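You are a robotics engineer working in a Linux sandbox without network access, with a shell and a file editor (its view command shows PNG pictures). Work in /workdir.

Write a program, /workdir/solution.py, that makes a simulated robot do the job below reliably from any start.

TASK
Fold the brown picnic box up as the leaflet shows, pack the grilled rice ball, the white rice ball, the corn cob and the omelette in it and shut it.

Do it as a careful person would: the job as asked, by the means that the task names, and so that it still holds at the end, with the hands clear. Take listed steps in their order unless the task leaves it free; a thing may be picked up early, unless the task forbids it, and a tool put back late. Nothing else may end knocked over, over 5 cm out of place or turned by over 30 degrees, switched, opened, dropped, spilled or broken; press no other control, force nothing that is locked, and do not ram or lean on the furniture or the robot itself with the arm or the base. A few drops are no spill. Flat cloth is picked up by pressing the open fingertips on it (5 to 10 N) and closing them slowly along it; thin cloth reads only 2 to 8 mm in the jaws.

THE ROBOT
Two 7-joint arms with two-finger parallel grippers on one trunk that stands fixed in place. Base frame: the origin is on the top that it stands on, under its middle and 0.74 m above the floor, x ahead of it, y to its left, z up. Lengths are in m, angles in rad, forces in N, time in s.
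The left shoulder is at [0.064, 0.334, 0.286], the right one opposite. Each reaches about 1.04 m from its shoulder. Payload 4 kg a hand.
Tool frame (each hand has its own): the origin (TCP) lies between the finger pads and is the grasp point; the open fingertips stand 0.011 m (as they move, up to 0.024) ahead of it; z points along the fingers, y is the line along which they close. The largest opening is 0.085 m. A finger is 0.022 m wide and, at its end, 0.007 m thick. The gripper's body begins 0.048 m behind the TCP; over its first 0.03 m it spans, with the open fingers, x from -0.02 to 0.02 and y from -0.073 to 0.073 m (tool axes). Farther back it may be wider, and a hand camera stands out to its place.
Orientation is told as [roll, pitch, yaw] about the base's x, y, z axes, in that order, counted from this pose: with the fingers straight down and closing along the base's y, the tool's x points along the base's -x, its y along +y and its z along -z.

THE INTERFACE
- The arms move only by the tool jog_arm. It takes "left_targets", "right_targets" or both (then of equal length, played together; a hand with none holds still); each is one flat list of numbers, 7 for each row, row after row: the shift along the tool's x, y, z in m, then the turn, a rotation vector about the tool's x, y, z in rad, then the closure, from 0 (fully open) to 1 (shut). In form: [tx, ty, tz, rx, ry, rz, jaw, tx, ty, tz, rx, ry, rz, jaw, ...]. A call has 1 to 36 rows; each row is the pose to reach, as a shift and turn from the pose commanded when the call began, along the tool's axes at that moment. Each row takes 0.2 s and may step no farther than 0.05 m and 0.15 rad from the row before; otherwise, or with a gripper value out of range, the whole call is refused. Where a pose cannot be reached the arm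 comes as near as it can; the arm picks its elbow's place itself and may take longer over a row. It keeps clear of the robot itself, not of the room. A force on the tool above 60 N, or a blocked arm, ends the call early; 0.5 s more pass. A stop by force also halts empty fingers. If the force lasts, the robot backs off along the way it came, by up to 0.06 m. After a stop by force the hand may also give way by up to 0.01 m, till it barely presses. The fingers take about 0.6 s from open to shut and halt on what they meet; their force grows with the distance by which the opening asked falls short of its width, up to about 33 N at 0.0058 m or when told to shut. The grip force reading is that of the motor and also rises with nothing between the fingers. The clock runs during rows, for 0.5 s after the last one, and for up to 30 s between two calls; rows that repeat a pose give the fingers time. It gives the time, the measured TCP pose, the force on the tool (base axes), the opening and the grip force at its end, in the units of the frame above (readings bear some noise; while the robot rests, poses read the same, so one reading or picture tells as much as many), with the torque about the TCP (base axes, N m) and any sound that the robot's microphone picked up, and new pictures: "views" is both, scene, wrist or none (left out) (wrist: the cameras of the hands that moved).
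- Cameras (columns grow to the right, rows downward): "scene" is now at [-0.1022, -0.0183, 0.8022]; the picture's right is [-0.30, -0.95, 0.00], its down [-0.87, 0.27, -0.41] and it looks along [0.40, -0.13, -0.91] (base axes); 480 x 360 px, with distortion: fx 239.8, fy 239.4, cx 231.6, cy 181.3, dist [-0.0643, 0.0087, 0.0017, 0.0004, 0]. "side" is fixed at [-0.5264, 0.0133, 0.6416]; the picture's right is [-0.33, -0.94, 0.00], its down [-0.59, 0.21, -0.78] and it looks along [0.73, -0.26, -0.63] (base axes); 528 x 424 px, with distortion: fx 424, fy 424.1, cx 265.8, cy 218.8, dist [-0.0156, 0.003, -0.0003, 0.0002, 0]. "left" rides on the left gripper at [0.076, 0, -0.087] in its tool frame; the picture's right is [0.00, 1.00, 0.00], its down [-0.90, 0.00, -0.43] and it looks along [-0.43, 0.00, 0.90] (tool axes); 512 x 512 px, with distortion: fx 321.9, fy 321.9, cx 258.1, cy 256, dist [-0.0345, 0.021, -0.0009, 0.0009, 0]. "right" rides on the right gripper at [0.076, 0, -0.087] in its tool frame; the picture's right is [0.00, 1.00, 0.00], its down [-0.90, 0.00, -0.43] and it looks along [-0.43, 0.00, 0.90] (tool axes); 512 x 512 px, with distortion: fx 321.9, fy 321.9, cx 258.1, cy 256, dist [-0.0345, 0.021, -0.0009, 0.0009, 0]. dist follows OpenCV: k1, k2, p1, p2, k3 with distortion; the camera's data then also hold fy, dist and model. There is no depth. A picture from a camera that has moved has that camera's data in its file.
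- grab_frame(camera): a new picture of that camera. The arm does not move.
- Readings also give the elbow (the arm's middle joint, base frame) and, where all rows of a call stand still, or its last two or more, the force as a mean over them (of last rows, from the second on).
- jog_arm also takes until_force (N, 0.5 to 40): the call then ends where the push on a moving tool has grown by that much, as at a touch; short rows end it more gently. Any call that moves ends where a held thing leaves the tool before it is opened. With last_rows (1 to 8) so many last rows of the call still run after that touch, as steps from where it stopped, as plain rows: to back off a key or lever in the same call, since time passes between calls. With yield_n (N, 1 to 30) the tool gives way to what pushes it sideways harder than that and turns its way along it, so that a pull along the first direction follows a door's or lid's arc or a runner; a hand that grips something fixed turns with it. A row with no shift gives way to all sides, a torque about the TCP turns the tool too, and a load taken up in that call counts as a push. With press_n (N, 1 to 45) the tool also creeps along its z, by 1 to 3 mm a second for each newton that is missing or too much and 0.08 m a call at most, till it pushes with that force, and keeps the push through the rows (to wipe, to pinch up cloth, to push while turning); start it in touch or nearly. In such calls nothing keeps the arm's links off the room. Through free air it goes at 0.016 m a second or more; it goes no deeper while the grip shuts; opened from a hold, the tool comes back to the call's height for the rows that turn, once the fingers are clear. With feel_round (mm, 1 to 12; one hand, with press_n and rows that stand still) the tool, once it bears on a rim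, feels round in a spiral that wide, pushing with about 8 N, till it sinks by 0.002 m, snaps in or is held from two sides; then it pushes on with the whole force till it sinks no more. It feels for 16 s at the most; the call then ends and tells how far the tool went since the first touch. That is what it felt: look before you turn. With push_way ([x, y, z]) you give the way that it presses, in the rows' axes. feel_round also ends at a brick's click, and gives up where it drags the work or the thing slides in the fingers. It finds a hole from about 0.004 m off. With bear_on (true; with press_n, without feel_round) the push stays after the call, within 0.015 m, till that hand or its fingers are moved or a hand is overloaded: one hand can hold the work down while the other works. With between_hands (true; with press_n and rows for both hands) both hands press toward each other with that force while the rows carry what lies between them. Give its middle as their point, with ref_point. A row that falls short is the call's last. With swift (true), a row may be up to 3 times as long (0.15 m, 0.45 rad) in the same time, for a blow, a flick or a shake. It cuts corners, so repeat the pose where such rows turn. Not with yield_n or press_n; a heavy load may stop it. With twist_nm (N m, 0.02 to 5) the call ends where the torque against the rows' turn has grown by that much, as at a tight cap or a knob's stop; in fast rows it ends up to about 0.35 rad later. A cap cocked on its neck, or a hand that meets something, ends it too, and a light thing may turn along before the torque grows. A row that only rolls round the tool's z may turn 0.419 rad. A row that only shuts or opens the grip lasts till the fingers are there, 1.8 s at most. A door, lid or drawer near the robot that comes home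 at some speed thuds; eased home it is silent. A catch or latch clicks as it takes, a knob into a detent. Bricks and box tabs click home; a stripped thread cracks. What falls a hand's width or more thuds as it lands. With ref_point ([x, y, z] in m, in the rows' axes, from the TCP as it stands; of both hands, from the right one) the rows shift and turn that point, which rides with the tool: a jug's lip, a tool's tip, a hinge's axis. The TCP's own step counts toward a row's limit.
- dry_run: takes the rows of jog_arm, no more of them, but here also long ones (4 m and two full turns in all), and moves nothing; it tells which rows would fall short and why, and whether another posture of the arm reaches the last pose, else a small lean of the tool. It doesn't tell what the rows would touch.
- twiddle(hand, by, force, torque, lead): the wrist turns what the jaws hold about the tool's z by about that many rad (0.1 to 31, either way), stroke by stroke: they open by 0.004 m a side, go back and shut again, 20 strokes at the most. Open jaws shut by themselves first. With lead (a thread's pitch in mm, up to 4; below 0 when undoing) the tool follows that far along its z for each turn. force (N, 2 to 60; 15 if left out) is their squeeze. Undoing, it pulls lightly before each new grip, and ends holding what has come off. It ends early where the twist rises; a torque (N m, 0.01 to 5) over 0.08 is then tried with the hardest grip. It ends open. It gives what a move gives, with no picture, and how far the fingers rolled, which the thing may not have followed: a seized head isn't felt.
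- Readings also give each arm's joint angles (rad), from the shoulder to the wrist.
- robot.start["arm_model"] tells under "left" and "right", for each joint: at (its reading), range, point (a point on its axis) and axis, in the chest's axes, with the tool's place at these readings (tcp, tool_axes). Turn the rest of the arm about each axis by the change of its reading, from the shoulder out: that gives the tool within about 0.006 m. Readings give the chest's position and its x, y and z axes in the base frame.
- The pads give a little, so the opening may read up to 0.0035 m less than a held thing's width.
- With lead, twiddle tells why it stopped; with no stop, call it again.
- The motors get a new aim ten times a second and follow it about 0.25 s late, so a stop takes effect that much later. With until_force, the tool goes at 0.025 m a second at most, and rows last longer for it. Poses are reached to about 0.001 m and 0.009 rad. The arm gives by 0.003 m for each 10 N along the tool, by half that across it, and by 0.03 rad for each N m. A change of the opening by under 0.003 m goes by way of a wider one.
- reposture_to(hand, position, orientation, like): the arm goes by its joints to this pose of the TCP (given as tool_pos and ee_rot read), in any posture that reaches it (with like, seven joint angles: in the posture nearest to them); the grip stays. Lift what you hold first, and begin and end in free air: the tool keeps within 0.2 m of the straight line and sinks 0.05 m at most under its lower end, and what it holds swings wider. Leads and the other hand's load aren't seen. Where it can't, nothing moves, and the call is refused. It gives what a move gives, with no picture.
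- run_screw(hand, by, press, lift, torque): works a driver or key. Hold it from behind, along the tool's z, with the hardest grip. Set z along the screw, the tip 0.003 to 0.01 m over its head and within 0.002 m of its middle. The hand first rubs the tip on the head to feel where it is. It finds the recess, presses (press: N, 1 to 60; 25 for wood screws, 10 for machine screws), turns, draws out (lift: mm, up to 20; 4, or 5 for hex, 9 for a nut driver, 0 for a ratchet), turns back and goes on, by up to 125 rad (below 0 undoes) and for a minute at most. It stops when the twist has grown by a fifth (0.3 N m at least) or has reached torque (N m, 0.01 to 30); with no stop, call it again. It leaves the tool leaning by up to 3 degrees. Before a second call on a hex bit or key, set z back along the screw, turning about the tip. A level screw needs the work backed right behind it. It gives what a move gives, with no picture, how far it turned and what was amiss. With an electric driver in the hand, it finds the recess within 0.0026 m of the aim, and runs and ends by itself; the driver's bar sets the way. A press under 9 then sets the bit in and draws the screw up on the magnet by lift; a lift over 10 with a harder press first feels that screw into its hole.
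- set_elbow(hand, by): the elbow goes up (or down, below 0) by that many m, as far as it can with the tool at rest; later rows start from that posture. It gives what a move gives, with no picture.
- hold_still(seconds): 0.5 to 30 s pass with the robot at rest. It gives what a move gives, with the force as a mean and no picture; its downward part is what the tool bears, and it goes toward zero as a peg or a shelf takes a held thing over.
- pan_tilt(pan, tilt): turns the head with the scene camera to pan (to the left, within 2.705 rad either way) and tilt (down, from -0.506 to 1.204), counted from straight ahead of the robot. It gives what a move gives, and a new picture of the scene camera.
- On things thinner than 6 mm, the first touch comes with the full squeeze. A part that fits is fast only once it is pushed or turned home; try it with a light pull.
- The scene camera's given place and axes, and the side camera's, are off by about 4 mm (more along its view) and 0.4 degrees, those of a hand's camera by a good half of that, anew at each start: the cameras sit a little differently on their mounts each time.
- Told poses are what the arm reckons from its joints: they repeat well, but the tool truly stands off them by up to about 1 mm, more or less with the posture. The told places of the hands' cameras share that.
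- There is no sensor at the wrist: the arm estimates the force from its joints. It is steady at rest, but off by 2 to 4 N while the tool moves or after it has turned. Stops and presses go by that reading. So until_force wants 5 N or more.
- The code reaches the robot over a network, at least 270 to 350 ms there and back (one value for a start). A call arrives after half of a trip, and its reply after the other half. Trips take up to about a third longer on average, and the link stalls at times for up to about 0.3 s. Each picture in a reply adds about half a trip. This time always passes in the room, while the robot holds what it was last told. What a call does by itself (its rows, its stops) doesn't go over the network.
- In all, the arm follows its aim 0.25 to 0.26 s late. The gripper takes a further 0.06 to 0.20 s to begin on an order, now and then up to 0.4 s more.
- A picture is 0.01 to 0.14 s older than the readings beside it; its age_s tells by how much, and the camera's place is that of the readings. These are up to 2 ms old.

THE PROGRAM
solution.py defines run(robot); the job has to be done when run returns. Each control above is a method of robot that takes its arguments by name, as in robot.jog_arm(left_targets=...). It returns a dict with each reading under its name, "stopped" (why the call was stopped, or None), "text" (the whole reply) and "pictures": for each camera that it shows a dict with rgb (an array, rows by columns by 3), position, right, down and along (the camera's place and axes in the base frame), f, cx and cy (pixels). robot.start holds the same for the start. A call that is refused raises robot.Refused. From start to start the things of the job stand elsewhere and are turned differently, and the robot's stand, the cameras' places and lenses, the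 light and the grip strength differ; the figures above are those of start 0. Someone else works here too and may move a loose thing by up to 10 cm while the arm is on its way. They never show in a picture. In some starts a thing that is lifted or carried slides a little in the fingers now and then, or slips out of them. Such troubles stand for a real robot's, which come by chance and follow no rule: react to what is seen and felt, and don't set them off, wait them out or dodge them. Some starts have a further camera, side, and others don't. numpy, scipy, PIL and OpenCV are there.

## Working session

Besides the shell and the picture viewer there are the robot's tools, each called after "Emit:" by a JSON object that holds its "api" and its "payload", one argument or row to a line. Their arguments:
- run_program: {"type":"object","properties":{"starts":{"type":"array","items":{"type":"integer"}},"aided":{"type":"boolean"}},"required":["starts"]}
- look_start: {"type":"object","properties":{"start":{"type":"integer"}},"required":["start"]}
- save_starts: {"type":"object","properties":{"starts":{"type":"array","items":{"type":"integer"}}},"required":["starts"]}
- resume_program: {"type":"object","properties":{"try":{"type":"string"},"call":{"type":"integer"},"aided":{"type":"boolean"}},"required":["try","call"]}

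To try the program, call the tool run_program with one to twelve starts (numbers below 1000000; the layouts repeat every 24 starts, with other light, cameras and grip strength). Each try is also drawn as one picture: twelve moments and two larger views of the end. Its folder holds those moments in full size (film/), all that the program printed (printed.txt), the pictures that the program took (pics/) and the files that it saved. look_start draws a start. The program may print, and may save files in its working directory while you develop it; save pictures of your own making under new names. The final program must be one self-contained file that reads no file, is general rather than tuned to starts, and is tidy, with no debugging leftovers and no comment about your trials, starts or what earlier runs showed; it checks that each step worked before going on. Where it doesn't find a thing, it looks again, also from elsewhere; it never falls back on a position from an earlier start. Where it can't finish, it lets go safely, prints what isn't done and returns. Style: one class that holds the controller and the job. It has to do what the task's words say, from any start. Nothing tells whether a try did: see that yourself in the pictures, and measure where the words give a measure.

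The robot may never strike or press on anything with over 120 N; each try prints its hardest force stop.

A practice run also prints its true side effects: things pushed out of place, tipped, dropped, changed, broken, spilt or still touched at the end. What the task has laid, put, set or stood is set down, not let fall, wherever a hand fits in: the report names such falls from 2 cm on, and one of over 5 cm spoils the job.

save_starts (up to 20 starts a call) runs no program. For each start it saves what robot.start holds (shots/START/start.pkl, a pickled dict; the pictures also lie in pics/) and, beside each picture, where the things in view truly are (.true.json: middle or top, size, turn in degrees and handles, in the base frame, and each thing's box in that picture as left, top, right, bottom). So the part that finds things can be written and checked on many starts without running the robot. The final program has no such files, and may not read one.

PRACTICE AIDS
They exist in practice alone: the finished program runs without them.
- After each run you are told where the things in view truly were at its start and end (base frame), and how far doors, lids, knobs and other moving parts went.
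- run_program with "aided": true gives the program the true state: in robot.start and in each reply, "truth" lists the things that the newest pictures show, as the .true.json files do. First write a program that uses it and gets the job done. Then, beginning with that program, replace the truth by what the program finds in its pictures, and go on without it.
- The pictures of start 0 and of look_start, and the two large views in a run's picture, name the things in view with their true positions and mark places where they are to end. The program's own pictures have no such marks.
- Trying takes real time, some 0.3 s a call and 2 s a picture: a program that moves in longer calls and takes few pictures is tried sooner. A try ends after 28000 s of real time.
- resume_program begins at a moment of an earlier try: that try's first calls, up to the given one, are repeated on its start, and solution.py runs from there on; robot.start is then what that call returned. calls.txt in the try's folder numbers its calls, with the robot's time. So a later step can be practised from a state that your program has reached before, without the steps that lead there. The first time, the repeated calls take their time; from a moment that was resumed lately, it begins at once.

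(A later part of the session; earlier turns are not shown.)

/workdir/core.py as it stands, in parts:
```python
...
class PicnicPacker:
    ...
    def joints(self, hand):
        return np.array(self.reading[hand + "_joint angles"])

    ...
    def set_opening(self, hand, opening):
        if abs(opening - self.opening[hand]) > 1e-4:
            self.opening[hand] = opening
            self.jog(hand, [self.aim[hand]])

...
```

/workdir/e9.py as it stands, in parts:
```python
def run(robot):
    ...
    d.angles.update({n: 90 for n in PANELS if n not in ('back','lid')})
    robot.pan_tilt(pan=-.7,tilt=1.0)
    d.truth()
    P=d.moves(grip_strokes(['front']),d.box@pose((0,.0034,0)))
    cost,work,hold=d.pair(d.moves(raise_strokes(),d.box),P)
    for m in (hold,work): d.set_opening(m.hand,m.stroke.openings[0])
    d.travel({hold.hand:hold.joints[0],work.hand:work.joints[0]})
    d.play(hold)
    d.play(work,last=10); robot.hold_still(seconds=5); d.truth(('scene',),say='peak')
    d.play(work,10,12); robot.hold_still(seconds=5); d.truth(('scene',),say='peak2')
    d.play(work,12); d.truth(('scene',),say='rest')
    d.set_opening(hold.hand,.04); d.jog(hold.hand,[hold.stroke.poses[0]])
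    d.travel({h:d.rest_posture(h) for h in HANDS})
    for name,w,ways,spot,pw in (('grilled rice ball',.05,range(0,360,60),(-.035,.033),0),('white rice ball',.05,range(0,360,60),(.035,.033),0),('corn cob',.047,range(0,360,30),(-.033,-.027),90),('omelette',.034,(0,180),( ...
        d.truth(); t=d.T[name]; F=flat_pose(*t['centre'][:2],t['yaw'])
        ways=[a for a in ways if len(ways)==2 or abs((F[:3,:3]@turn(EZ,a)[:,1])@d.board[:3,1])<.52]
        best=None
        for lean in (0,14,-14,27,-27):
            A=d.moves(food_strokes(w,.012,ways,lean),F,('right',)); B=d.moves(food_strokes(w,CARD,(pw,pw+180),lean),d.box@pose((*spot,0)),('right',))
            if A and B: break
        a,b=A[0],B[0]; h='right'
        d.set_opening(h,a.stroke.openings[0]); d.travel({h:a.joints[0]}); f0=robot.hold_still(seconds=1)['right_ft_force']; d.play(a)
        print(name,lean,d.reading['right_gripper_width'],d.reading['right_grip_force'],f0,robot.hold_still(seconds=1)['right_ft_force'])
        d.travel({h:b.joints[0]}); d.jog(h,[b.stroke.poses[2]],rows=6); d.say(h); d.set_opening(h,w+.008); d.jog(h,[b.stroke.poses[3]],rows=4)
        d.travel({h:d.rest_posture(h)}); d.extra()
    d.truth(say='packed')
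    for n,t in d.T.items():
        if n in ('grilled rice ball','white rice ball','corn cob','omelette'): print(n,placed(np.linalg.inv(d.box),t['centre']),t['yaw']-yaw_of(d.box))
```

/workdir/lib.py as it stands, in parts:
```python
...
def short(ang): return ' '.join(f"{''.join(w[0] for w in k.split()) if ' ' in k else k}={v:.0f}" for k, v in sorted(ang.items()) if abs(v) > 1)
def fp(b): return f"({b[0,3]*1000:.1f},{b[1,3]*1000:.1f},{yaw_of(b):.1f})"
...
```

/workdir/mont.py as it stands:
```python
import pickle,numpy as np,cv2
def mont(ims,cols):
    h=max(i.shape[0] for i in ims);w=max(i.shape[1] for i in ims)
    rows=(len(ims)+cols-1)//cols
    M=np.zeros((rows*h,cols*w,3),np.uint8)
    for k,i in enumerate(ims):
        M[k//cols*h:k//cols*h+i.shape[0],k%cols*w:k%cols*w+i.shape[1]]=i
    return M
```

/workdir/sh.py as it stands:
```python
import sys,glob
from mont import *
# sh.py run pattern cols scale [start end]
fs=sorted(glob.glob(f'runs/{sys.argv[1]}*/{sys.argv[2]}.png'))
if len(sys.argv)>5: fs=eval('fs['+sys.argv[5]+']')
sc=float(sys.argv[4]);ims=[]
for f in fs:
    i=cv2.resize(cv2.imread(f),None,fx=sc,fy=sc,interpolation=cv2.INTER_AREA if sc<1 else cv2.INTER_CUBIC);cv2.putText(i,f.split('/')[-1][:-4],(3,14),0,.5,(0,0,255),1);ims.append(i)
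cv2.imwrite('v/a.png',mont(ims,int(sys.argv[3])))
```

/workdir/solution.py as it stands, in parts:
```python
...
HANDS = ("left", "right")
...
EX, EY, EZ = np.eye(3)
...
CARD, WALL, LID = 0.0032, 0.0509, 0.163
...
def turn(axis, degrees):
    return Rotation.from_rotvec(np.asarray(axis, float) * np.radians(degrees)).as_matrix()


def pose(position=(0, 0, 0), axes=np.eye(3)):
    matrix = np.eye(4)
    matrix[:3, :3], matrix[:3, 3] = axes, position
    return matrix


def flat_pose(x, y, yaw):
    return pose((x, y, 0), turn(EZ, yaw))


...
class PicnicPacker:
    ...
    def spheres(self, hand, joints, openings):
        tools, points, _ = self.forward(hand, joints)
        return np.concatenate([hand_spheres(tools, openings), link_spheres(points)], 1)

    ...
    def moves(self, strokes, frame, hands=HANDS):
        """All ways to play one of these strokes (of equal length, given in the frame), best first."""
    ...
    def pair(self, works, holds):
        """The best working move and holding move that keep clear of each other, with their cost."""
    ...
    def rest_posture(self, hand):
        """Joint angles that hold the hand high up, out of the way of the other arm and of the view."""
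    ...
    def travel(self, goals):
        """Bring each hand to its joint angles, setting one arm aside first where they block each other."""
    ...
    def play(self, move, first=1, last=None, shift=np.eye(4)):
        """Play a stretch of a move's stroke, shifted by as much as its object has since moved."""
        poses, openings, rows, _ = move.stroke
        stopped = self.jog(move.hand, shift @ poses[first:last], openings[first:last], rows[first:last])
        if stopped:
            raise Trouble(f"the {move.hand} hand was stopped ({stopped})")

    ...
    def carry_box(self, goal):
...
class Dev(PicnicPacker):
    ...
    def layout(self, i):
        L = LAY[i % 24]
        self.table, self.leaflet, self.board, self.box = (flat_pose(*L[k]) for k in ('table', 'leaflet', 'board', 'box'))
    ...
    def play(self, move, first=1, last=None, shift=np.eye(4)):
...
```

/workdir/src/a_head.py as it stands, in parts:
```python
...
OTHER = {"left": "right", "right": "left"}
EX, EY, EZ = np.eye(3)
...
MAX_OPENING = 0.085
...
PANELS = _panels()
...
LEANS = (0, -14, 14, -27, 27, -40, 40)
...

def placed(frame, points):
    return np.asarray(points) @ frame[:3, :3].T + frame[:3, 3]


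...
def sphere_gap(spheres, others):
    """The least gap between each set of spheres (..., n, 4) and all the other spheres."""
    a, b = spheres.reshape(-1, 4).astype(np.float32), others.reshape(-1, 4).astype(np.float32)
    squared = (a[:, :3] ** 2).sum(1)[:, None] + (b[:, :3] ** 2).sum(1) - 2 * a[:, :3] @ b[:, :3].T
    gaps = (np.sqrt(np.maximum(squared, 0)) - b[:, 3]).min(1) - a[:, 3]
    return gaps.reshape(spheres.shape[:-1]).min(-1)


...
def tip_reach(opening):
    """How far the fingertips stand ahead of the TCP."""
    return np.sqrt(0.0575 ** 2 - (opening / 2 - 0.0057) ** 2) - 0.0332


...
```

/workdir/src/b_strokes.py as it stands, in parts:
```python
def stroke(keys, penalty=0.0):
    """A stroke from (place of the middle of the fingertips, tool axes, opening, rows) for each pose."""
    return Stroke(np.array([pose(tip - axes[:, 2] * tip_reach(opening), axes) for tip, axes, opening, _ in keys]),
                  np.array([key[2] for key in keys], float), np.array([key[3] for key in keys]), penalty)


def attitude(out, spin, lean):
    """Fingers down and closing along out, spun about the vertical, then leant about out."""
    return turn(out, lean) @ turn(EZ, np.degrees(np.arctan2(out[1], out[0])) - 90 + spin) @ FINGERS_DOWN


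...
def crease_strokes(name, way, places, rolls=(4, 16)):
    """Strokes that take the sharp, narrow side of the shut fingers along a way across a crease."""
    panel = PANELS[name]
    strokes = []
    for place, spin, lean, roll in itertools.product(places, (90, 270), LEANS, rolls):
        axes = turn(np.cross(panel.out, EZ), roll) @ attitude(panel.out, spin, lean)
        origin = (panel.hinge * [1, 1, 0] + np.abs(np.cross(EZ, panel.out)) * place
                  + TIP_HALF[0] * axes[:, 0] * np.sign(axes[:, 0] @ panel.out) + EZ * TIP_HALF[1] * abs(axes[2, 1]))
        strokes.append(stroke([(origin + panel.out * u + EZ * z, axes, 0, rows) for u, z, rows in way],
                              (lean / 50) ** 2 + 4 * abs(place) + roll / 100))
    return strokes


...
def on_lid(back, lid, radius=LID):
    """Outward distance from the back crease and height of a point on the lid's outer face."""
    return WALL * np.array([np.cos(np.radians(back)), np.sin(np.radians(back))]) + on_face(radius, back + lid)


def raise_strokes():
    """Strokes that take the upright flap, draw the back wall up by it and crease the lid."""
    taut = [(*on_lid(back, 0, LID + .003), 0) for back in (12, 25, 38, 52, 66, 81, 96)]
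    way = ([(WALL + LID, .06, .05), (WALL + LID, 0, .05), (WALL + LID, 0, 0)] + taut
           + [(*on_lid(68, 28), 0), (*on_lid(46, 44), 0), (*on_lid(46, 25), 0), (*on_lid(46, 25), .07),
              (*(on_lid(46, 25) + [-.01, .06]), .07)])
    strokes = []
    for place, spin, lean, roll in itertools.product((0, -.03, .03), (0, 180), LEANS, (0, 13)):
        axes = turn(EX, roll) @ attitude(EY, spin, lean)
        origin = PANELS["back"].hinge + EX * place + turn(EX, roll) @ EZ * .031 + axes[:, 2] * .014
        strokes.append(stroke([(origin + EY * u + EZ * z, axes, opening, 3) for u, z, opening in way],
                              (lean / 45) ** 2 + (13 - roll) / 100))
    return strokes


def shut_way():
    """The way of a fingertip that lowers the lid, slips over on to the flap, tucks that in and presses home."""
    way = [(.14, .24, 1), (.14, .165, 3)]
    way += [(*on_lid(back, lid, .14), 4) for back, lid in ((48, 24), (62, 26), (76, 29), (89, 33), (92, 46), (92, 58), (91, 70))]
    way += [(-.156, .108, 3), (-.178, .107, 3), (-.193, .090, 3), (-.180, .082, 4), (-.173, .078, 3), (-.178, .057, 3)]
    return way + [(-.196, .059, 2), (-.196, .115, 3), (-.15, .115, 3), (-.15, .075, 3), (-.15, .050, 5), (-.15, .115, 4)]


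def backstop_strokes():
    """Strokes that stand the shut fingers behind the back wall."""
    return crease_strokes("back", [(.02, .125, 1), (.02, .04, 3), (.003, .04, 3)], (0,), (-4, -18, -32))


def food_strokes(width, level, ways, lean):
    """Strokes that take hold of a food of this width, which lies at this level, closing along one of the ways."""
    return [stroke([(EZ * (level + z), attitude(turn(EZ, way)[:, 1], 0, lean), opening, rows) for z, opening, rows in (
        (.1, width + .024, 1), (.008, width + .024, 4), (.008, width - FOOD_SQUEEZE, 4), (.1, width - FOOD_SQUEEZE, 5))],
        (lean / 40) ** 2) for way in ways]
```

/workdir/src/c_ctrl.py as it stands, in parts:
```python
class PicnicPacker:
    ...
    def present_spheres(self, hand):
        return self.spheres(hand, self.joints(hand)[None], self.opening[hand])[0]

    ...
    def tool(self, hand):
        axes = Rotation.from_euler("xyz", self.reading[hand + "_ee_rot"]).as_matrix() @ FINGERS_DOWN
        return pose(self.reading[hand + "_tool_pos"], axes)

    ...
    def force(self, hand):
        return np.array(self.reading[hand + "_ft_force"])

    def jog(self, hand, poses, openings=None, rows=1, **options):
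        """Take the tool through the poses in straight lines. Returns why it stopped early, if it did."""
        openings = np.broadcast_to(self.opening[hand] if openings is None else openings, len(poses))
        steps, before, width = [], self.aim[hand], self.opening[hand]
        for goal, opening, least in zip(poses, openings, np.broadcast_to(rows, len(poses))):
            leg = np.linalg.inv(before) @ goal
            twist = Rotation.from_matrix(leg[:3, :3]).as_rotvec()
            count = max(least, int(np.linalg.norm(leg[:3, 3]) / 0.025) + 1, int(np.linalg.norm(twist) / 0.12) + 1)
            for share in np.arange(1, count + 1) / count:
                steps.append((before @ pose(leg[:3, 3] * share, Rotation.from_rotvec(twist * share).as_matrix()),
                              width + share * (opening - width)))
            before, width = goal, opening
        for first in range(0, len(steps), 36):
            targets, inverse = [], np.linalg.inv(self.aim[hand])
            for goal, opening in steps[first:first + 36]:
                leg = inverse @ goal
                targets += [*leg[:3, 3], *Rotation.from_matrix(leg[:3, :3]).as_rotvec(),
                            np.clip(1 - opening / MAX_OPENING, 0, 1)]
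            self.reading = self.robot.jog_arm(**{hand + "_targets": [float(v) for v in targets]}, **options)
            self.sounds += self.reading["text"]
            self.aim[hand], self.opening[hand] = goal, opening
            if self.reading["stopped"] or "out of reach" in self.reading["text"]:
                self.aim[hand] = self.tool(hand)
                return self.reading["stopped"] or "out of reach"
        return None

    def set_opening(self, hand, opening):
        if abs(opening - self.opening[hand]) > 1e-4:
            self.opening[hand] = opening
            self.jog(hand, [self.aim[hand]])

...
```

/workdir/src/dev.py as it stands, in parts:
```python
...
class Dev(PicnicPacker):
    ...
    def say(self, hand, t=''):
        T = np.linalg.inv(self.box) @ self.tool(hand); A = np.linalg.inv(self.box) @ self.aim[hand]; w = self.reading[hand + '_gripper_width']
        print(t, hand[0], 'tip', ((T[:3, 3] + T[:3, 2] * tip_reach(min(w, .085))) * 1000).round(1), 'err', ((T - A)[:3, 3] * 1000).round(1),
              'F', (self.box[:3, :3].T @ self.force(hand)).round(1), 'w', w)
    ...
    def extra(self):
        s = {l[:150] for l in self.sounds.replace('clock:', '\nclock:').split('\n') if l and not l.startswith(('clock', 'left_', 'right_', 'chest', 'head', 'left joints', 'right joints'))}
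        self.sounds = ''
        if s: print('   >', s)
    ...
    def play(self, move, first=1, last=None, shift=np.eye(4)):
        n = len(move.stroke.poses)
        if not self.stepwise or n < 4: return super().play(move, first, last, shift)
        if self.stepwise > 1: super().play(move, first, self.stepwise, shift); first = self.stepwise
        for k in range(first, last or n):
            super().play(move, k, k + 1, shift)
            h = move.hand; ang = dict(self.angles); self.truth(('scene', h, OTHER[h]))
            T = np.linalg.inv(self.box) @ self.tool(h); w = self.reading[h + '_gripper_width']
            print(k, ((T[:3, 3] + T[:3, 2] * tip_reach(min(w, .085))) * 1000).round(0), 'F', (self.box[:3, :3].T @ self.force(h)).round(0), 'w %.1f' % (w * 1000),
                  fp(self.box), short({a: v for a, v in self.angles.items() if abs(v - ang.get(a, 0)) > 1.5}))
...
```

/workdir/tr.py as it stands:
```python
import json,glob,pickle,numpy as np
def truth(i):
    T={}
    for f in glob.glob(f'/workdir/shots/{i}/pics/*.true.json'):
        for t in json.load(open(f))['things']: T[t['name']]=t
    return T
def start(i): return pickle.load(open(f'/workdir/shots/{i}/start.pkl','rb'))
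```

```bash
cd /workdir; python3 - <<'E'
p='src/b_strokes.py'; s=open(p).read()
a=s.index("    taut = ["); b=s.index("    strokes = []\n    for place, spin, lean, roll in itertools.product((0, -.03, .03)")
s=s[:a]+'''    bends = ((0, 15), (0, 32), (2, 52), (22, 40), (42, 28), (60, 20), (77, 15), (93, 12), (72, 16), (50, 22))
    way = ([(WALL + LID, .06, .05), (WALL + LID, 0, .05), (WALL + LID, 0, 0)] + [(*on_lid(*bend), 0) for bend in bends]
           + [(*on_lid(*bends[-1]), .07), (*(on_lid(*bends[-1]) + [-.01, .06]), .07)])
'''+s[b:]
open(p,'w').write(s)
s=open('e9.py').read()
s=s.replace("d.play(work,last=10)","d.play(work,last=6)").replace("d.play(work,10,12)","d.play(work,6,11)").replace("d.play(work,12)","d.play(work,11)")
s=s.replace("d.truth(('scene',),say=","d.truth(say=")
s=s.replace("    d.travel({h:d.rest_posture(h) for h in HANDS})\n","    d.carry_box((.42,-.39,45))\n    d.travel({h:d.rest_posture(h) for h in HANDS}); d.truth(say='carried')\n")
open('e9.py','w').write(s)
E
./mk e9.py
cat > t3.py <<'E'
exec(open('solution.py').read())
from tr import *
class R: start=start(5); Refused=Exception
d=Dev(R); d.layout(5); T=truth(5); T=T if isinstance(T,dict) else {t['name']:t for t in T}
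cnt=lambda L:[sum(m.hand==h for m in L) for h in HANDS]
for b in [(.333,-.319,59),(.42,-.39,45),(.38,-.39,45),(.38,-.4,20)]:
  d.box=flat_pose(*b); print(b)
  for name,w,ways,spot,pw in (('grilled rice ball',.05,range(0,360,60),(-.035,.033),0),('white rice ball',.05,range(0,360,60),(.035,.033),0),('corn cob',.047,range(0,360,30),(-.033,-.027),90),('omelette',.034,(0,180),(.037,-.027),90)):
        t=T[name]; F=flat_pose(*t['centre'][:2],t['yaw']); bd=d.board
        ways=[a for a in ways if len(ways)==2 or abs((F[:3,:3]@turn(EZ,a)[:,1])@d.board[:3,1])<.52]; d.board=None
        print('  ',name,[(cnt(d.moves(food_strokes(w,.012,ways,lean),F)), cnt(d.moves(food_strokes(w,CARD,(pw,pw+180),lean),d.box@pose((*spot,0))))) for lean in (0,14,-14)]); d.board=bd
  W=d.moves(crease_strokes('back',shut_way(),(0,),(0,)),d.box); P=d.moves(backstop_strokes(),d.box)
  r=d.pair([m._replace(spheres=m.spheres[8:]) for m in W],P); print(cnt(W),cnt(P),r and (r[0],r[1].hand))
E
python3 t3.py
```

```text
(0.333, -0.319, 59)
   grilled rice ball [([0, 10], [10, 0]), ([0, 10], [5, 6]), ([0, 10], [5, 7])]
   white rice ball [([0, 10], [10, 13]), ([0, 10], [10, 6]), ([0, 10], [10, 7])]
   corn cob [([0, 30], [0, 14]), ([0, 30], [5, 7]), ([0, 30], [5, 7])]
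   omelette [([0, 8], [10, 13]), ([0, 9], [5, 6]), ([0, 9], [5, 7])]
[8, 36] [97, 70] (np.float64(0.16919349677763704), 'right')
(0.42, -0.39, 45)
   grilled rice ball [([0, 10], [0, 11]), ([0, 10], [0, 11]), ([0, 10], [0, 12])]
   white rice ball [([0, 10], [0, 11]), ([0, 10], [0, 10]), ([0, 10], [0, 10])]
   corn cob [([0, 30], [0, 13]), ([0, 30], [0, 11]), ([0, 30], [0, 11])]
   omelette [([0, 8], [0, 9]), ([0, 9], [0, 11]), ([0, 9], [0, 11])]
[0, 49] [127, 111] (np.float64(-0.02200932502483427), 'right')
(0.38, -0.39, 45)
   grilled rice ball [([0, 10], [0, 11]), ([0, 10], [0, 6]), ([0, 10], [0, 8])]
   white rice ball [([0, 10], [0, 11]), ([0, 10], [0, 11]), ([0, 10], [0, 10])]
   corn cob [([0, 30], [0, 13]), ([0, 30], [0, 9]), ([0, 30], [0, 10])]
   omelette [([0, 8], [0, 13]), ([0, 9], [0, 11]), ([0, 9], [0, 11])]
[0, 45] [129, 105] (np.float64(0.058413032672198634), 'right')
(0.38, -0.4, 20)
   grilled rice ball [([0, 10], [0, 13]), ([0, 10], [0, 7]), ([0, 10], [0, 7])]
   white rice ball [([0, 10], [0, 14]), ([0, 10], [0, 10]), ([0, 10], [0, 11])]
   corn cob [([0, 30], [0, 11]), ([0, 30], [0, 12]), ([0, 30], [0, 11])]
   omelette [([0, 8], [0, 12]), ([0, 9], [0, 11]), ([0, 9], [0, 10])]
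[0, 56] [147, 123] (np.float64(-0.0519303742877687), 'right')
```

```bash
cd /workdir; sed -i 's|4 \* abs(place) + roll / 100|4 * abs(place) + abs(roll) / 100|' src/b_strokes.py
python3 - <<'E'
s=open('e9.py').read()
s=s.replace("(.42,-.39,45)","(.39,-.39,42)").replace("    for name,w,ways","    bd,d.board=d.board,None\n    for name,w,ways").replace("@d.board[:3,1]","@bd[:3,1]")
open('e9.py','w').write(s)
E
./mk e9.py
```

```text
(no output)
```

Emit:
{"api": "resume_program", "payload": {
  "try": "035_start5",
  "call": 281,
  "aided": true
}}

```text
start 5: the program ran to its end; ended at 777 s after 111 calls; force stops 0; side effects: none; picture: runs/041_start5/film.png
truly, at the start (base frame, m): brown picnic box middle [0.32, -0.366, 0.002], turned 67.0 degrees; grilled rice ball middle [0.591, -0.538, 0.025], turned 5.0 degrees; brown picnic box inside top [0.318, -0.365, 0.003], turned 67.0 degrees; white rice ball middle [0.662, -0.392, 0.025], turned -33.0 degrees; corn cob middle [0.626, -0.469, 0.026], turned -25.0 degrees; omelette middle [0.693, -0.322, 0.023], turned -19.0 degrees; leaflet middle [0.484, -0.069, 0.133], turned -47.0 degrees; brown picnic box inner wall middle [0.476, -0.431, 0.002], turned to -0.0 degrees (shut 90.0, open 0.0); brown picnic box wall top middle [0.45, -0.42, 0.002], turned to -0.0 degrees (shut 90.0, open 0.0); brown picnic box left front ear middle [0.38, -0.513, 0.002], turned to -0.0 degrees (shut 90.0, open 0.0); brown picnic box front wall middle [0.423, -0.409, 0.002], turned to -0.0 degrees (shut 90.0, open 0.0); pale serving board middle [0.642, -0.433, 0.006], turned -25.0 degrees; brown picnic box left side middle [0.276, -0.469, 0.002], turned to 0.0 degrees (shut 90.0, open 0.0); brown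 picnic box right front ear middle [0.467, -0.306, 0.002], turned to -0.0 degrees (shut 90.0, open 0.0); brown picnic box right side middle [0.363, -0.262, 0.002], turned to 0.0 degrees (shut 90.0, open 0.0); brown picnic box left back ear middle [0.173, -0.426, 0.002], turned to 0.0 degrees (shut 90.0, open 0.0)
truly, at the end (base frame, m): brown picnic box middle [0.39, -0.391, 0.002], turned 42.0 degrees; grilled rice ball middle [0.337, -0.385, 0.016], turned -18.0 degrees; brown picnic box inside top [0.389, -0.39, 0.003], turned 42.0 degrees; white rice ball middle [0.398, -0.348, 0.016], turned -78.0 degrees; corn cob middle [0.384, -0.433, 0.017], turned -108.0 degrees; omelette middle [0.436, -0.386, 0.014], turned -48.0 degrees; tissue box lid middle [0.208, 0.648, 0.438], turned 140.0 degrees; wooden tissue box middle [0.208, 0.648, 0.409], turned 140.0 degrees; tissue pack middle [0.208, 0.648, 0.401], turned 140.0 degrees
truly, parts that move: brown picnic box inner wall turns from 90 (shut) to 0 (open) degrees: -0 at the start, -0 to 90.4 on the way, 89.6 at the end; brown picnic box wall top turns from 90 (shut) to 0 (open) degrees: -0 at the start, -0 to 90.6 on the way, 89.6 at the end; brown picnic box left front ear turns from 90 (shut) to 0 (open) degrees: -0 at the start, -0 to -0 on the way, -0 at the end; brown picnic box front wall turns from 90 (shut) to 0 (open) degrees: -0 at the start, -0 to 90.5 on the way, 89.4 at the end; brown picnic box left side turns from 90 (shut) to 0 (open) degrees: 0 at the start, 0 to 91.3 on the way, 91.3 at the end; brown picnic box right front ear turns from 90 (shut) to 0 (open) degrees: -0 at the start, -0 to 90 on the way, 89.6 at the end; brown picnic box right side turns from 90 (shut) to 0 (open) degrees: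 0 at the start, 0 to 90.1 on the way, 90.1 at the end; brown picnic box left back ear turns from 90 (shut) to 0 (open) degrees: 0 at the start, 0 to 90 on the way, 90 at the end
peak t 589.5 (334.2,-319.1,59.0) tilt 0 back=7 flap=38 front=90 inner=90 lbe=90 ls=91 lw=103 lid=45 ridge=90 rfe=90 rs=90 rw=103
peak2 t 600.8 (332.8,-318.3,58.9) tilt 2 back=79 flap=-20 front=90 inner=90 lbe=90 ls=91 lw=103 lid=32 ridge=91 rfe=90 rs=90 rw=103
rest t 611.6 (332.8,-318.7,59.2) tilt 0 back=34 flap=16 front=90 inner=90 lbe=90 ls=91 lid=22 ridge=90 rfe=90 rs=90 rw=103
carried t 648.9 (390.0,-391.0,42.0) tilt 0 
grilled rice ball 0 0.0483 12.4 [3.3, 1.2, 1.7] [4.5, 1.2, 0.7]
 r tip [-34.9  32.9  11.4] err [ 0.1 -0.1 -0.1] F [ 4.6 -1.9  1.6] w 0.0483
white rice ball 0 0.0483 12.4 [4.9, 2.1, 1.4] [4.3, 1.9, -0.9]
 r tip [35.2 33.4 11.5] err [ 0.3  0.4 -0. ] F [ 4.5 -1.4  2.5] w 0.0483
corn cob 0 0.0456 12.0 [4.7, 2.1, 2.0] [4.7, 1.9, 0.4]
 r tip [-33.1 -26.7  11.2] err [-0.2  0.3 -0.4] F [ 4.7 -1.8  2.9] w 0.0456
omelette 0 0.0326 14.3 [5.4, 1.4, 1.8] [4.6, 1.5, 1.8]
 r tip [ 37.3 -26.3  11. ] err [ 0.3  0.7 -0.4] F [ 4.5 -1.3  1.6] w 0.0326
packed t 775.0 (390.0,-391.0,42.0) tilt 0 
grilled rice ball [-0.035  0.04   0.016] -60.0
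white rice ball [0.035 0.027 0.016] -120.0
corn cob [-0.033 -0.027  0.017] -150.0
omelette [ 0.038 -0.027  0.014] -90.0
```

```bash
cd /workdir
python3 - <<'E'
p='src/b_strokes.py'; s=open(p).read()
a=s.index("def raise_strokes"); b=s.index("def shut_way")
s=s[:a]+'''def raise_strokes():
    """Strokes that take the upright flap and draw the back wall up by it, with the lid kept taut."""
    # Angle of the back wall, stretch, lift and opening.
    way = ([(0, 0, .06, .05), (0, 0, 0, .05), (0, 0, 0, 0)] + [(back, .003, 0, 0) for back in (12, 25, 38, 52, 66, 79, 92)]
           + [(74, 0, 0, 0), (56, 0, 0, 0), (56, 0, 0, .07), (56, 0, .06, .07)])
    strokes = []
    for place, spin, lean, first_roll in itertools.product((0, -.03, .03), (0, 180), LEANS, (0, 20)):
        keys = []
        for back, stretch, lift, opening in way:
            tilt = turn(EX, first_roll + (26 - first_roll) * back / 92)
            axes = tilt @ attitude(EY, spin, lean)
            crease = PANELS["back"].hinge + EX * place + turn(EX, back) @ EY * (WALL + LID + stretch)
            keys.append((crease + tilt @ EZ * .031 + axes[:, 2] * .014 + EZ * lift, axes, opening, 3))
        strokes.append(stroke(keys, (lean / 45) ** 2))
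    return strokes


'''+s[b:]
s=s.replace('''    way = [(.14, .24, 1), (.14, .165, 3)]
    way += [(*on_lid(back, lid, .14), 4) for back, lid in ((48, 24), (62, 26), (76, 29), (89, 33), (92, 46), (92, 58), (91, 70))]
''','''    way = [(*(on_lid(rest, 0) + [.025, z]), 3) for z in (.05, -.012)]
    way += [(*on_lid(*at), 4) for at in ((rest, 0, .148), (62, 4, .146), (77, 9, .14), (88, 18, .132), (92, 32, .128),
                                         (92, 46, .13), (92, 58, .134), (91, 70, .14))]
''').replace("def shut_way():","def shut_way(rest):")
open(p,'w').write(s)
s=open('e9.py').read()
a=s.index("    d.play(work,last=6)"); b=s.index("    d.set_opening(hold.hand,.04)")
s=s[:a]+"    d.play(work,last=10); robot.hold_still(seconds=5); d.truth(say='peak'); d.play(work,10); d.truth(say='rest')\n"+s[b:]
s=s.replace("d.say(h); ","").replace("        print(name,lean","        (name,lean").replace("    for n,t in d.T.items():","    for n,t in []:")
s+='''    d.board=bd; shut(d,robot)
def shut(d,robot):
    W=d.moves(crease_strokes('back',shut_way(d.angles['back']),(0,),(0,)),d.box); P=d.moves(backstop_strokes(),d.box)
    cost,work,hold=d.pair([m._replace(spheres=m.spheres[9:]) for m in W],P)
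    for h in HANDS: d.set_opening(h,0)
    d.travel({work.hand:work.joints[0]}); d.stepwise=3
    d.play(work,last=10)
    d.travel({hold.hand:hold.joints[0]}); d.play(hold); d.stepwise=1
    d.play(work,10,-1); robot.hold_still(seconds=6); d.play(work,len(work.stroke.poses)-1); robot.hold_still(seconds=5); d.truth(say='end'); d.extra()
'''
open('e9.py','w').write(s)
s=open('src/dev.py').read()
s=s.replace("for k in range(first, last or n):","for k in range(n)[first:last]:")
open('src/dev.py','w').write(s)
E
./mk e9.py
```

```text
(no output)
```

Emit:
{"api": "resume_program", "payload": {
  "try": "035_start5",
  "call": 281,
  "aided": true
}}

```text
start 5: the program ran to its end; ended at 873 s after 200 calls; force stops 0; side effects: picnic lid is still touched; picnic flap is still touched; picture: runs/042_start5/film.png
truly, at the start (base frame, m): brown picnic box middle [0.32, -0.366, 0.002], turned 67.0 degrees; grilled rice ball middle [0.591, -0.538, 0.025], turned 5.0 degrees; brown picnic box inside top [0.318, -0.365, 0.003], turned 67.0 degrees; white rice ball middle [0.662, -0.392, 0.025], turned -33.0 degrees; corn cob middle [0.626, -0.469, 0.026], turned -25.0 degrees; omelette middle [0.693, -0.322, 0.023], turned -19.0 degrees; leaflet middle [0.484, -0.069, 0.133], turned -47.0 degrees; brown picnic box inner wall middle [0.476, -0.431, 0.002], turned to -0.0 degrees (shut 90.0, open 0.0); brown picnic box wall top middle [0.45, -0.42, 0.002], turned to -0.0 degrees (shut 90.0, open 0.0); brown picnic box left front ear middle [0.38, -0.513, 0.002], turned to -0.0 degrees (shut 90.0, open 0.0); brown picnic box front wall middle [0.423, -0.409, 0.002], turned to -0.0 degrees (shut 90.0, open 0.0); pale serving board middle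 [0.642, -0.433, 0.006], turned -25.0 degrees; brown picnic box left side middle [0.276, -0.469, 0.002], turned to 0.0 degrees (shut 90.0, open 0.0); brown picnic box right front ear middle [0.467, -0.306, 0.002], turned to -0.0 degrees (shut 90.0, open 0.0); brown picnic box right side middle [0.363, -0.262, 0.002], turned to 0.0 degrees (shut 90.0, open 0.0); brown picnic box left back ear middle [0.173, -0.426, 0.002], turned to 0.0 degrees (shut 90.0, open 0.0)
truly, at the end (base frame, m): brown picnic box middle [0.416, -0.411, 0.002], turned 45.0 degrees; grilled rice ball middle [0.363, -0.407, 0.016], turned -15.0 degrees; brown picnic box inside top [0.415, -0.41, 0.003], turned 45.0 degrees; white rice ball middle [0.421, -0.367, 0.016], turned -75.0 degrees; corn cob middle [0.411, -0.453, 0.017], turned 74.0 degrees; omelette middle [0.461, -0.404, 0.014], turned -45.0 degrees; brown picnic box back wall middle [0.345, -0.34, 0.024], turned to 59.0 degrees (shut 90.0, open 0.0); brown picnic box lid middle [0.351, -0.346, 0.124], turned to 45.6 degrees (shut 90.0, open 0.0); brown picnic box right back ear middle [0.398, -0.311, 0.027], turned to 89.1 degrees (shut 90.0, open 0.0); brown picnic box left back ear middle [0.316, -0.393, 0.026], turned to 89.5 degrees (shut 90.0, open 0.0); brown picnic box lid flap middle [0.379, -0.374, 0.211], turned to 54.3 degrees (shut 90.0, open 0.0); brown picnic box wall top middle [0.475, -0.47, 0.053], turned to 89.5 degrees (shut 90.0, open 0.0); brown picnic box right lid wing middle [0.42, -0.305, 0.123], turned to 102.1 degrees (shut 90.0, open 0.0); brown picnic box left lid wing middle [0.31, -0.415, 0.123], turned to 102.5 degrees (shut 90.0, open 0.0); brown picnic box front wall middle [0.477, -0.472, 0.027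], turned to 89.4 degrees (shut 90.0, open 0.0); brown picnic box left side middle [0.355, -0.472, 0.027], turned to 91.2 degrees (shut 90.0, open 0.0)
truly, parts that move: brown picnic box inner wall turns from 90 (shut) to 0 (open) degrees: -0 at the start, -0 to 90.3 on the way, 89.6 at the end; brown picnic box wall top turns from 90 (shut) to 0 (open) degrees: -0 at the start, -0 to 90.3 on the way, 89.5 at the end; brown picnic box left front ear turns from 90 (shut) to 0 (open) degrees: -0 at the start, -0 to 89.9 on the way, 89.6 at the end; brown picnic box front wall turns from 90 (shut) to 0 (open) degrees: -0 at the start, -0 to 90.4 on the way, 89.4 at the end; brown picnic box left side turns from 90 (shut) to 0 (open) degrees: 0 at the start, 0 to 91.3 on the way, 91.2 at the end; brown picnic box right front ear turns from 90 (shut) to 0 (open) degrees: -0 at the start, -0 to 89.9 on the way, 89.9 at the end; brown picnic box right side turns from 90 (shut) to 0 (open) degrees: 0 at the start, 0 to 90.2 on the way, 90.1 at the end; brown picnic box left back ear turns from 90 (shut) to 0 (open) degrees: 0 at the start, 0 to 90 on the way, 89.5 at the end
peak t 589.1 (332.8,-319.2,59.0) tilt 1 back=85 flap=22 front=90 inner=90 lfe=90 ls=91 lw=103 lid=9 ridge=90 rfe=90 rs=90 rw=103
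rest t 599.9 (332.7,-318.9,59.1) tilt 0 back=35 flap=56 front=90 inner=90 lbe=90 lfe=90 ls=91 ridge=90 rs=90 rw=103
carried t 635.9 (391.0,-390.0,42.0) tilt 0 
packed t 761.8 (391.0,-390.0,42.0) tilt 0 
3 [ -0. 184. 181.] F [5. 0. 1.] w 0.0 (392.9,-391.9,42.1) back=64 flap=60 lid=4
4 [  0. 123. 192.] F [5. 1. 2.] w 0.0 (392.8,-391.9,42.1) back=79 lid=6
5 [ -0.  67. 181.] F [ 5. -1.  2.] w 0.0 (392.6,-392.0,42.0) back=90 lid=13
6 [ -1.  30. 160.] F [5. 0. 1.] w 0.0 (393.5,-392.9,41.8) lid=32
7 [ -0.   5. 141.] F [ 5. -1.  3.] w 0.0 (394.3,-393.4,41.9) lid=46
8 [ -0. -15. 122.] F [5. 0. 2.] w 0.0 (394.2,-393.3,41.9) lid=58
9 [ -0. -30. 100.] F [ 5. -1.  3.] w 0.0 (394.3,-393.3,41.9) lid=70
10 [  0. -54. 109.] F [ 5. -1.  1.] w 0.0 (394.2,-393.3,41.9) 
11 [  0. -76. 108.] F [ 4. -1.  2.] w 0.0 (393.9,-393.4,41.9) 
12 [ -0. -91.  91.] F [ 5. -2.  2.] w 0.0 (393.7,-393.1,41.9) lid=74
13 [  1. -83.  84.] F [ 4. -4.  2.] w 0.0 (390.8,-390.4,41.8) back=86 flap=90 lid=79
14 [  1. -80.  81.] F [ 4. -8.  4.] w 0.0 (389.8,-389.2,41.9) flap=104
15 [  1. -85.  59.] F [ 3. -6.  4.] w 0.0 (389.4,-389.0,42.0) flap=97 lid=86
16 [ -0. -89.  60.] F [ 6. -0.  2.] w 0.0 (397.0,-397.1,42.0) back=76 flap=72 lid=57
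17 [  0. -89. 116.] F [ 3. -0.  1.] w 0.0 (397.2,-397.2,42.0) flap=68 lid=55
18 [  0. -40. 116.] F [ 3. -3.  2.] w 0.0 (398.7,-398.6,42.0) back=74 flap=86 lid=49
19 [ -1. -39.  77.] F [ 6. -5.  6.] w 0.0 (401.9,-400.4,43.0) back=66 flap=104 lid=57
20 [ -5. -33.  51.] F [ 4. -3.  4.] w 0.0 (406.7,-401.3,44.9) back=65 flap=133 lid=53
21 [ -6. -20. 116.] F [ 4. -1.  1.] w 0.0 (415.9,-410.9,45.0) back=59 flap=54 lid=46
end t 863.9 (416.0,-411.0,45.0) tilt 0 back=59 flap=54 front=89 lbe=90 ls=91 lw=102 lid=46 ridge=90 rbe=89 rw=102
```

```bash
cd /workdir; python3 sh.py 042 'pics/*' 3 .9 '-27:-18'; tail -42 runs/042_start5/calls.txt | grep -v grab
```

```text
441 832.0 s jog_arm
445 835.0 s jog_arm
449 838.1 s jog_arm
453 840.9 s jog_arm
457 844.1 s jog_arm
461 847.2 s jog_arm
465 850.4 s jog_arm
469 853.8 s jog_arm
473 862.2 s hold_still
474 863.9 s jog_arm
478 871.5 s hold_still
```

View /workdir/v/a.png

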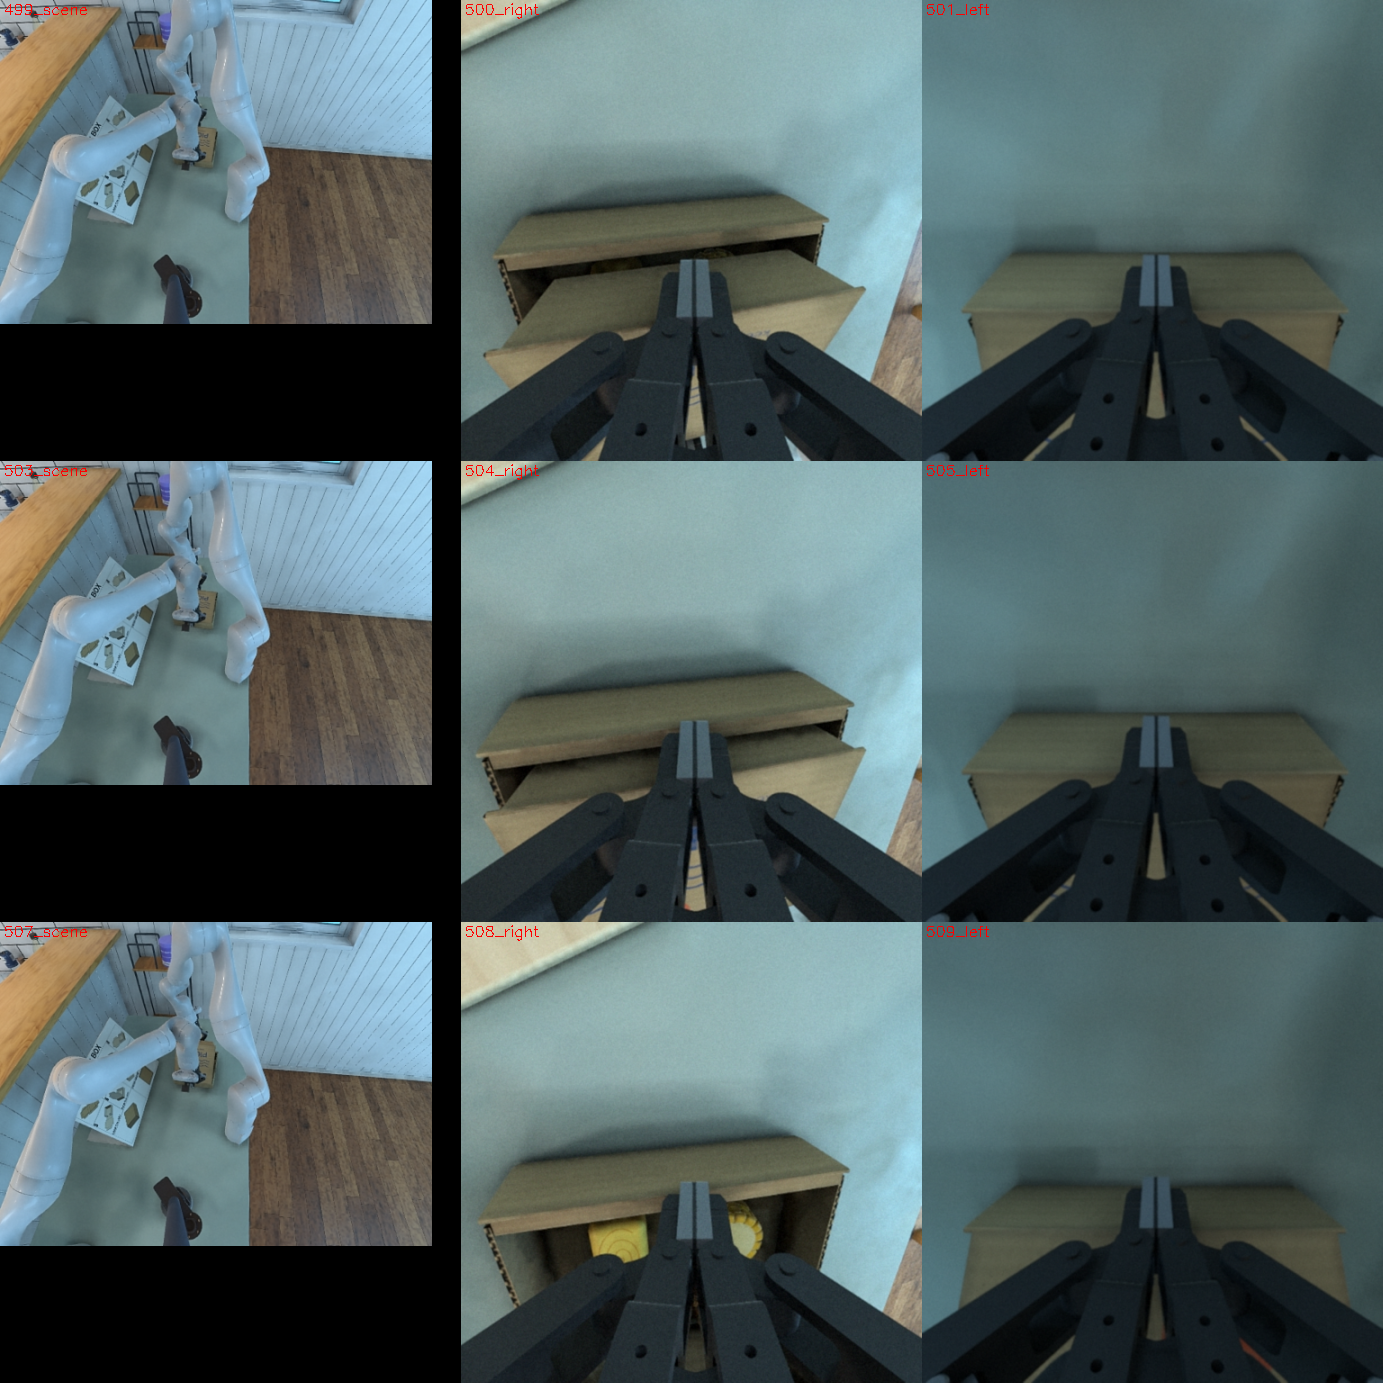

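```bash
cd /workdir; sed -n '416,432p' runs/042_start5/calls.txt; grep -n ' 761.8 ' runs/042_start5/calls.txt
python3 - <<'E'
p='src/c_ctrl.py'; s=open(p).read()
a=s.index("    def jog(self"); b=s.index("    def set_opening")
s=s[:a]+'''    def jog(self, hand, poses, openings=None, rows=1, partner=None, **options):
        """Take the tool through the poses in straight lines, and the other through the partner poses.

        Returns why it stopped early, if it did.
        """
        openings = np.broadcast_to(self.opening[hand] if openings is None else openings, len(poses))
        ways = {hand: poses} if partner is None else {hand: poses, OTHER[hand]: partner}
        steps, before, width = [], self.aim, self.opening[hand]
        for k, (opening, least) in enumerate(zip(openings, np.broadcast_to(rows, len(poses)))):
            legs = {side: shift_and_turn(before[side], way[k]) for side, way in ways.items()}
            count = max(least, *(int(max(np.linalg.norm(leg[:3]) / 0.025, np.linalg.norm(leg[3:]) / 0.12)) + 1
                                 for leg in legs.values()))
            for share in np.arange(1, count + 1) / count:
                steps.append(({side: before[side] @ pose(leg[:3] * share, Rotation.from_rotvec(leg[3:] * share).as_matrix())
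                               for side, leg in legs.items()}, width + share * (opening - width)))
            before, width = steps[-1]
        for first in range(0, len(steps), 36):
            targets = {side + "_targets": [] for side in ways}
            for goals, self.opening[hand] in steps[first:first + 36]:
                for side, goal in goals.items():
                    targets[side + "_targets"] += [*shift_and_turn(self.aim[side], goal).tolist(),
                                                   float(np.clip(1 - self.opening[side] / MAX_OPENING, 0, 1))]
            self.reading = self.robot.jog_arm(**targets, **options)
            self.sounds += self.reading["text"]
            self.aim.update(goals)
            if self.reading["stopped"] or "out of reach" in self.reading["text"]:
                self.aim.update({side: self.tool(side) for side in ways})
                return self.reading["stopped"] or "out of reach"
        return None

'''+s[b:]
open(p,'w').write(s)
p='src/a_head.py'; s=open(p).read()
s=s.replace('''def placed(''','''def shift_and_turn(first, last):
    """The shift and the rotation vector that lead from one pose to another, in the axes of the first."""
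    leg = np.linalg.inv(first) @ last
    return np.concatenate([leg[:3, 3], Rotation.from_matrix(leg[:3, :3]).as_rotvec()])


def placed(''')
open(p,'w').write(s)
E
cat > e9.py <<'E'


def run(robot):
    d = Dev(robot); d.layout(5)
    d.angles.update({n: 90 for n in PANELS}); d.truth()
    A,B='right','left'; box=d.box
    way=[(*(on_lid(90,70,.06)+[0,.04]),1),(*on_lid(91,72,.06),4),(*on_lid(93,76,.06),4),(*(on_lid(95,90,.06)-[0,.004]),4)]
    other=d.present_spheres(A)
    hold=next(m for m in d.moves(crease_strokes('back',way,(0,),(-32,-45)),d.box,(B,)) if sphere_gap(m.spheres,other).min()>.008)
    d.travel({B:hold.joints[0]}); d.play(hold,last=2)
    def at(h,u,z):
        ax=d.aim[h][:3,:3]; x=ax[:,0]*np.sign(ax[:,0]@box[:3,1])
        return pose(placed(box,[0,.0866+u,z])+.011*x+EZ*.004*abs(ax[2,1])-ax[:,2]*tip_reach(0),ax)
    def go(a,b,t=''):
        d.jog(A,[d.aim[A] if a is None else at(A,*a)],rows=4,partner=[d.aim[B] if b is None else at(B,*b)])
        d.truth(); print(t,fp(d.box),short({k:d.angles[k] for k in ('back','lid','flap')}),*((box[:3,:3].T@d.force(h)).round() for h in (A,B))); d.extra()
    go(None,None,'on')
    go((-.14,.125),None,'A off')
    go((-.205,.125),None); go((-.205,.075),None)
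    go((-.175,.075),None,'push'); go((-.162,.075),on_lid(94,70,.06),'push')
    go((-.166,.057),on_lid(94,77,.06),'down')
    go((-.19,.06),None,'A off')
    go(None,on_lid(95,84,.06),'press');go(None,on_lid(96,84,.06)-[0,.006],'press');go(None,on_lid(98,82,.06)-[0,.012],'press')
    robot.hold_still(seconds=10)
    go(None,on_lid(93,87,.06)-[0,.005],'ease'); go(None,on_lid(90,90,.06),'ease'); go(None,on_lid(90,90,.06)+[0,.004],'ease'); go(None,on_lid(90,90,.06)+[0,.012],'off'); go(None,on_lid(90,90,.06)+[0,.04],'off')
E
./mk e9.py
```

```text
416 794.5 s grab_frame
417 795.0 s grab_frame
418 796.9 s jog_arm
419 797.2 s grab_frame
420 797.7 s grab_frame
421 798.2 s grab_frame
422 802.5 s reposture_to
423 806.7 s reposture_to
424 810.8 s reposture_to
425 814.9 s reposture_to
426 817.3 s reposture_to
427 818.9 s reposture_to
428 821.2 s jog_arm
429 822.6 s jog_arm
430 823.0 s grab_frame
431 823.5 s grab_frame
432 824.1 s grab_frame
384:384 761.8 s reposture_to
```

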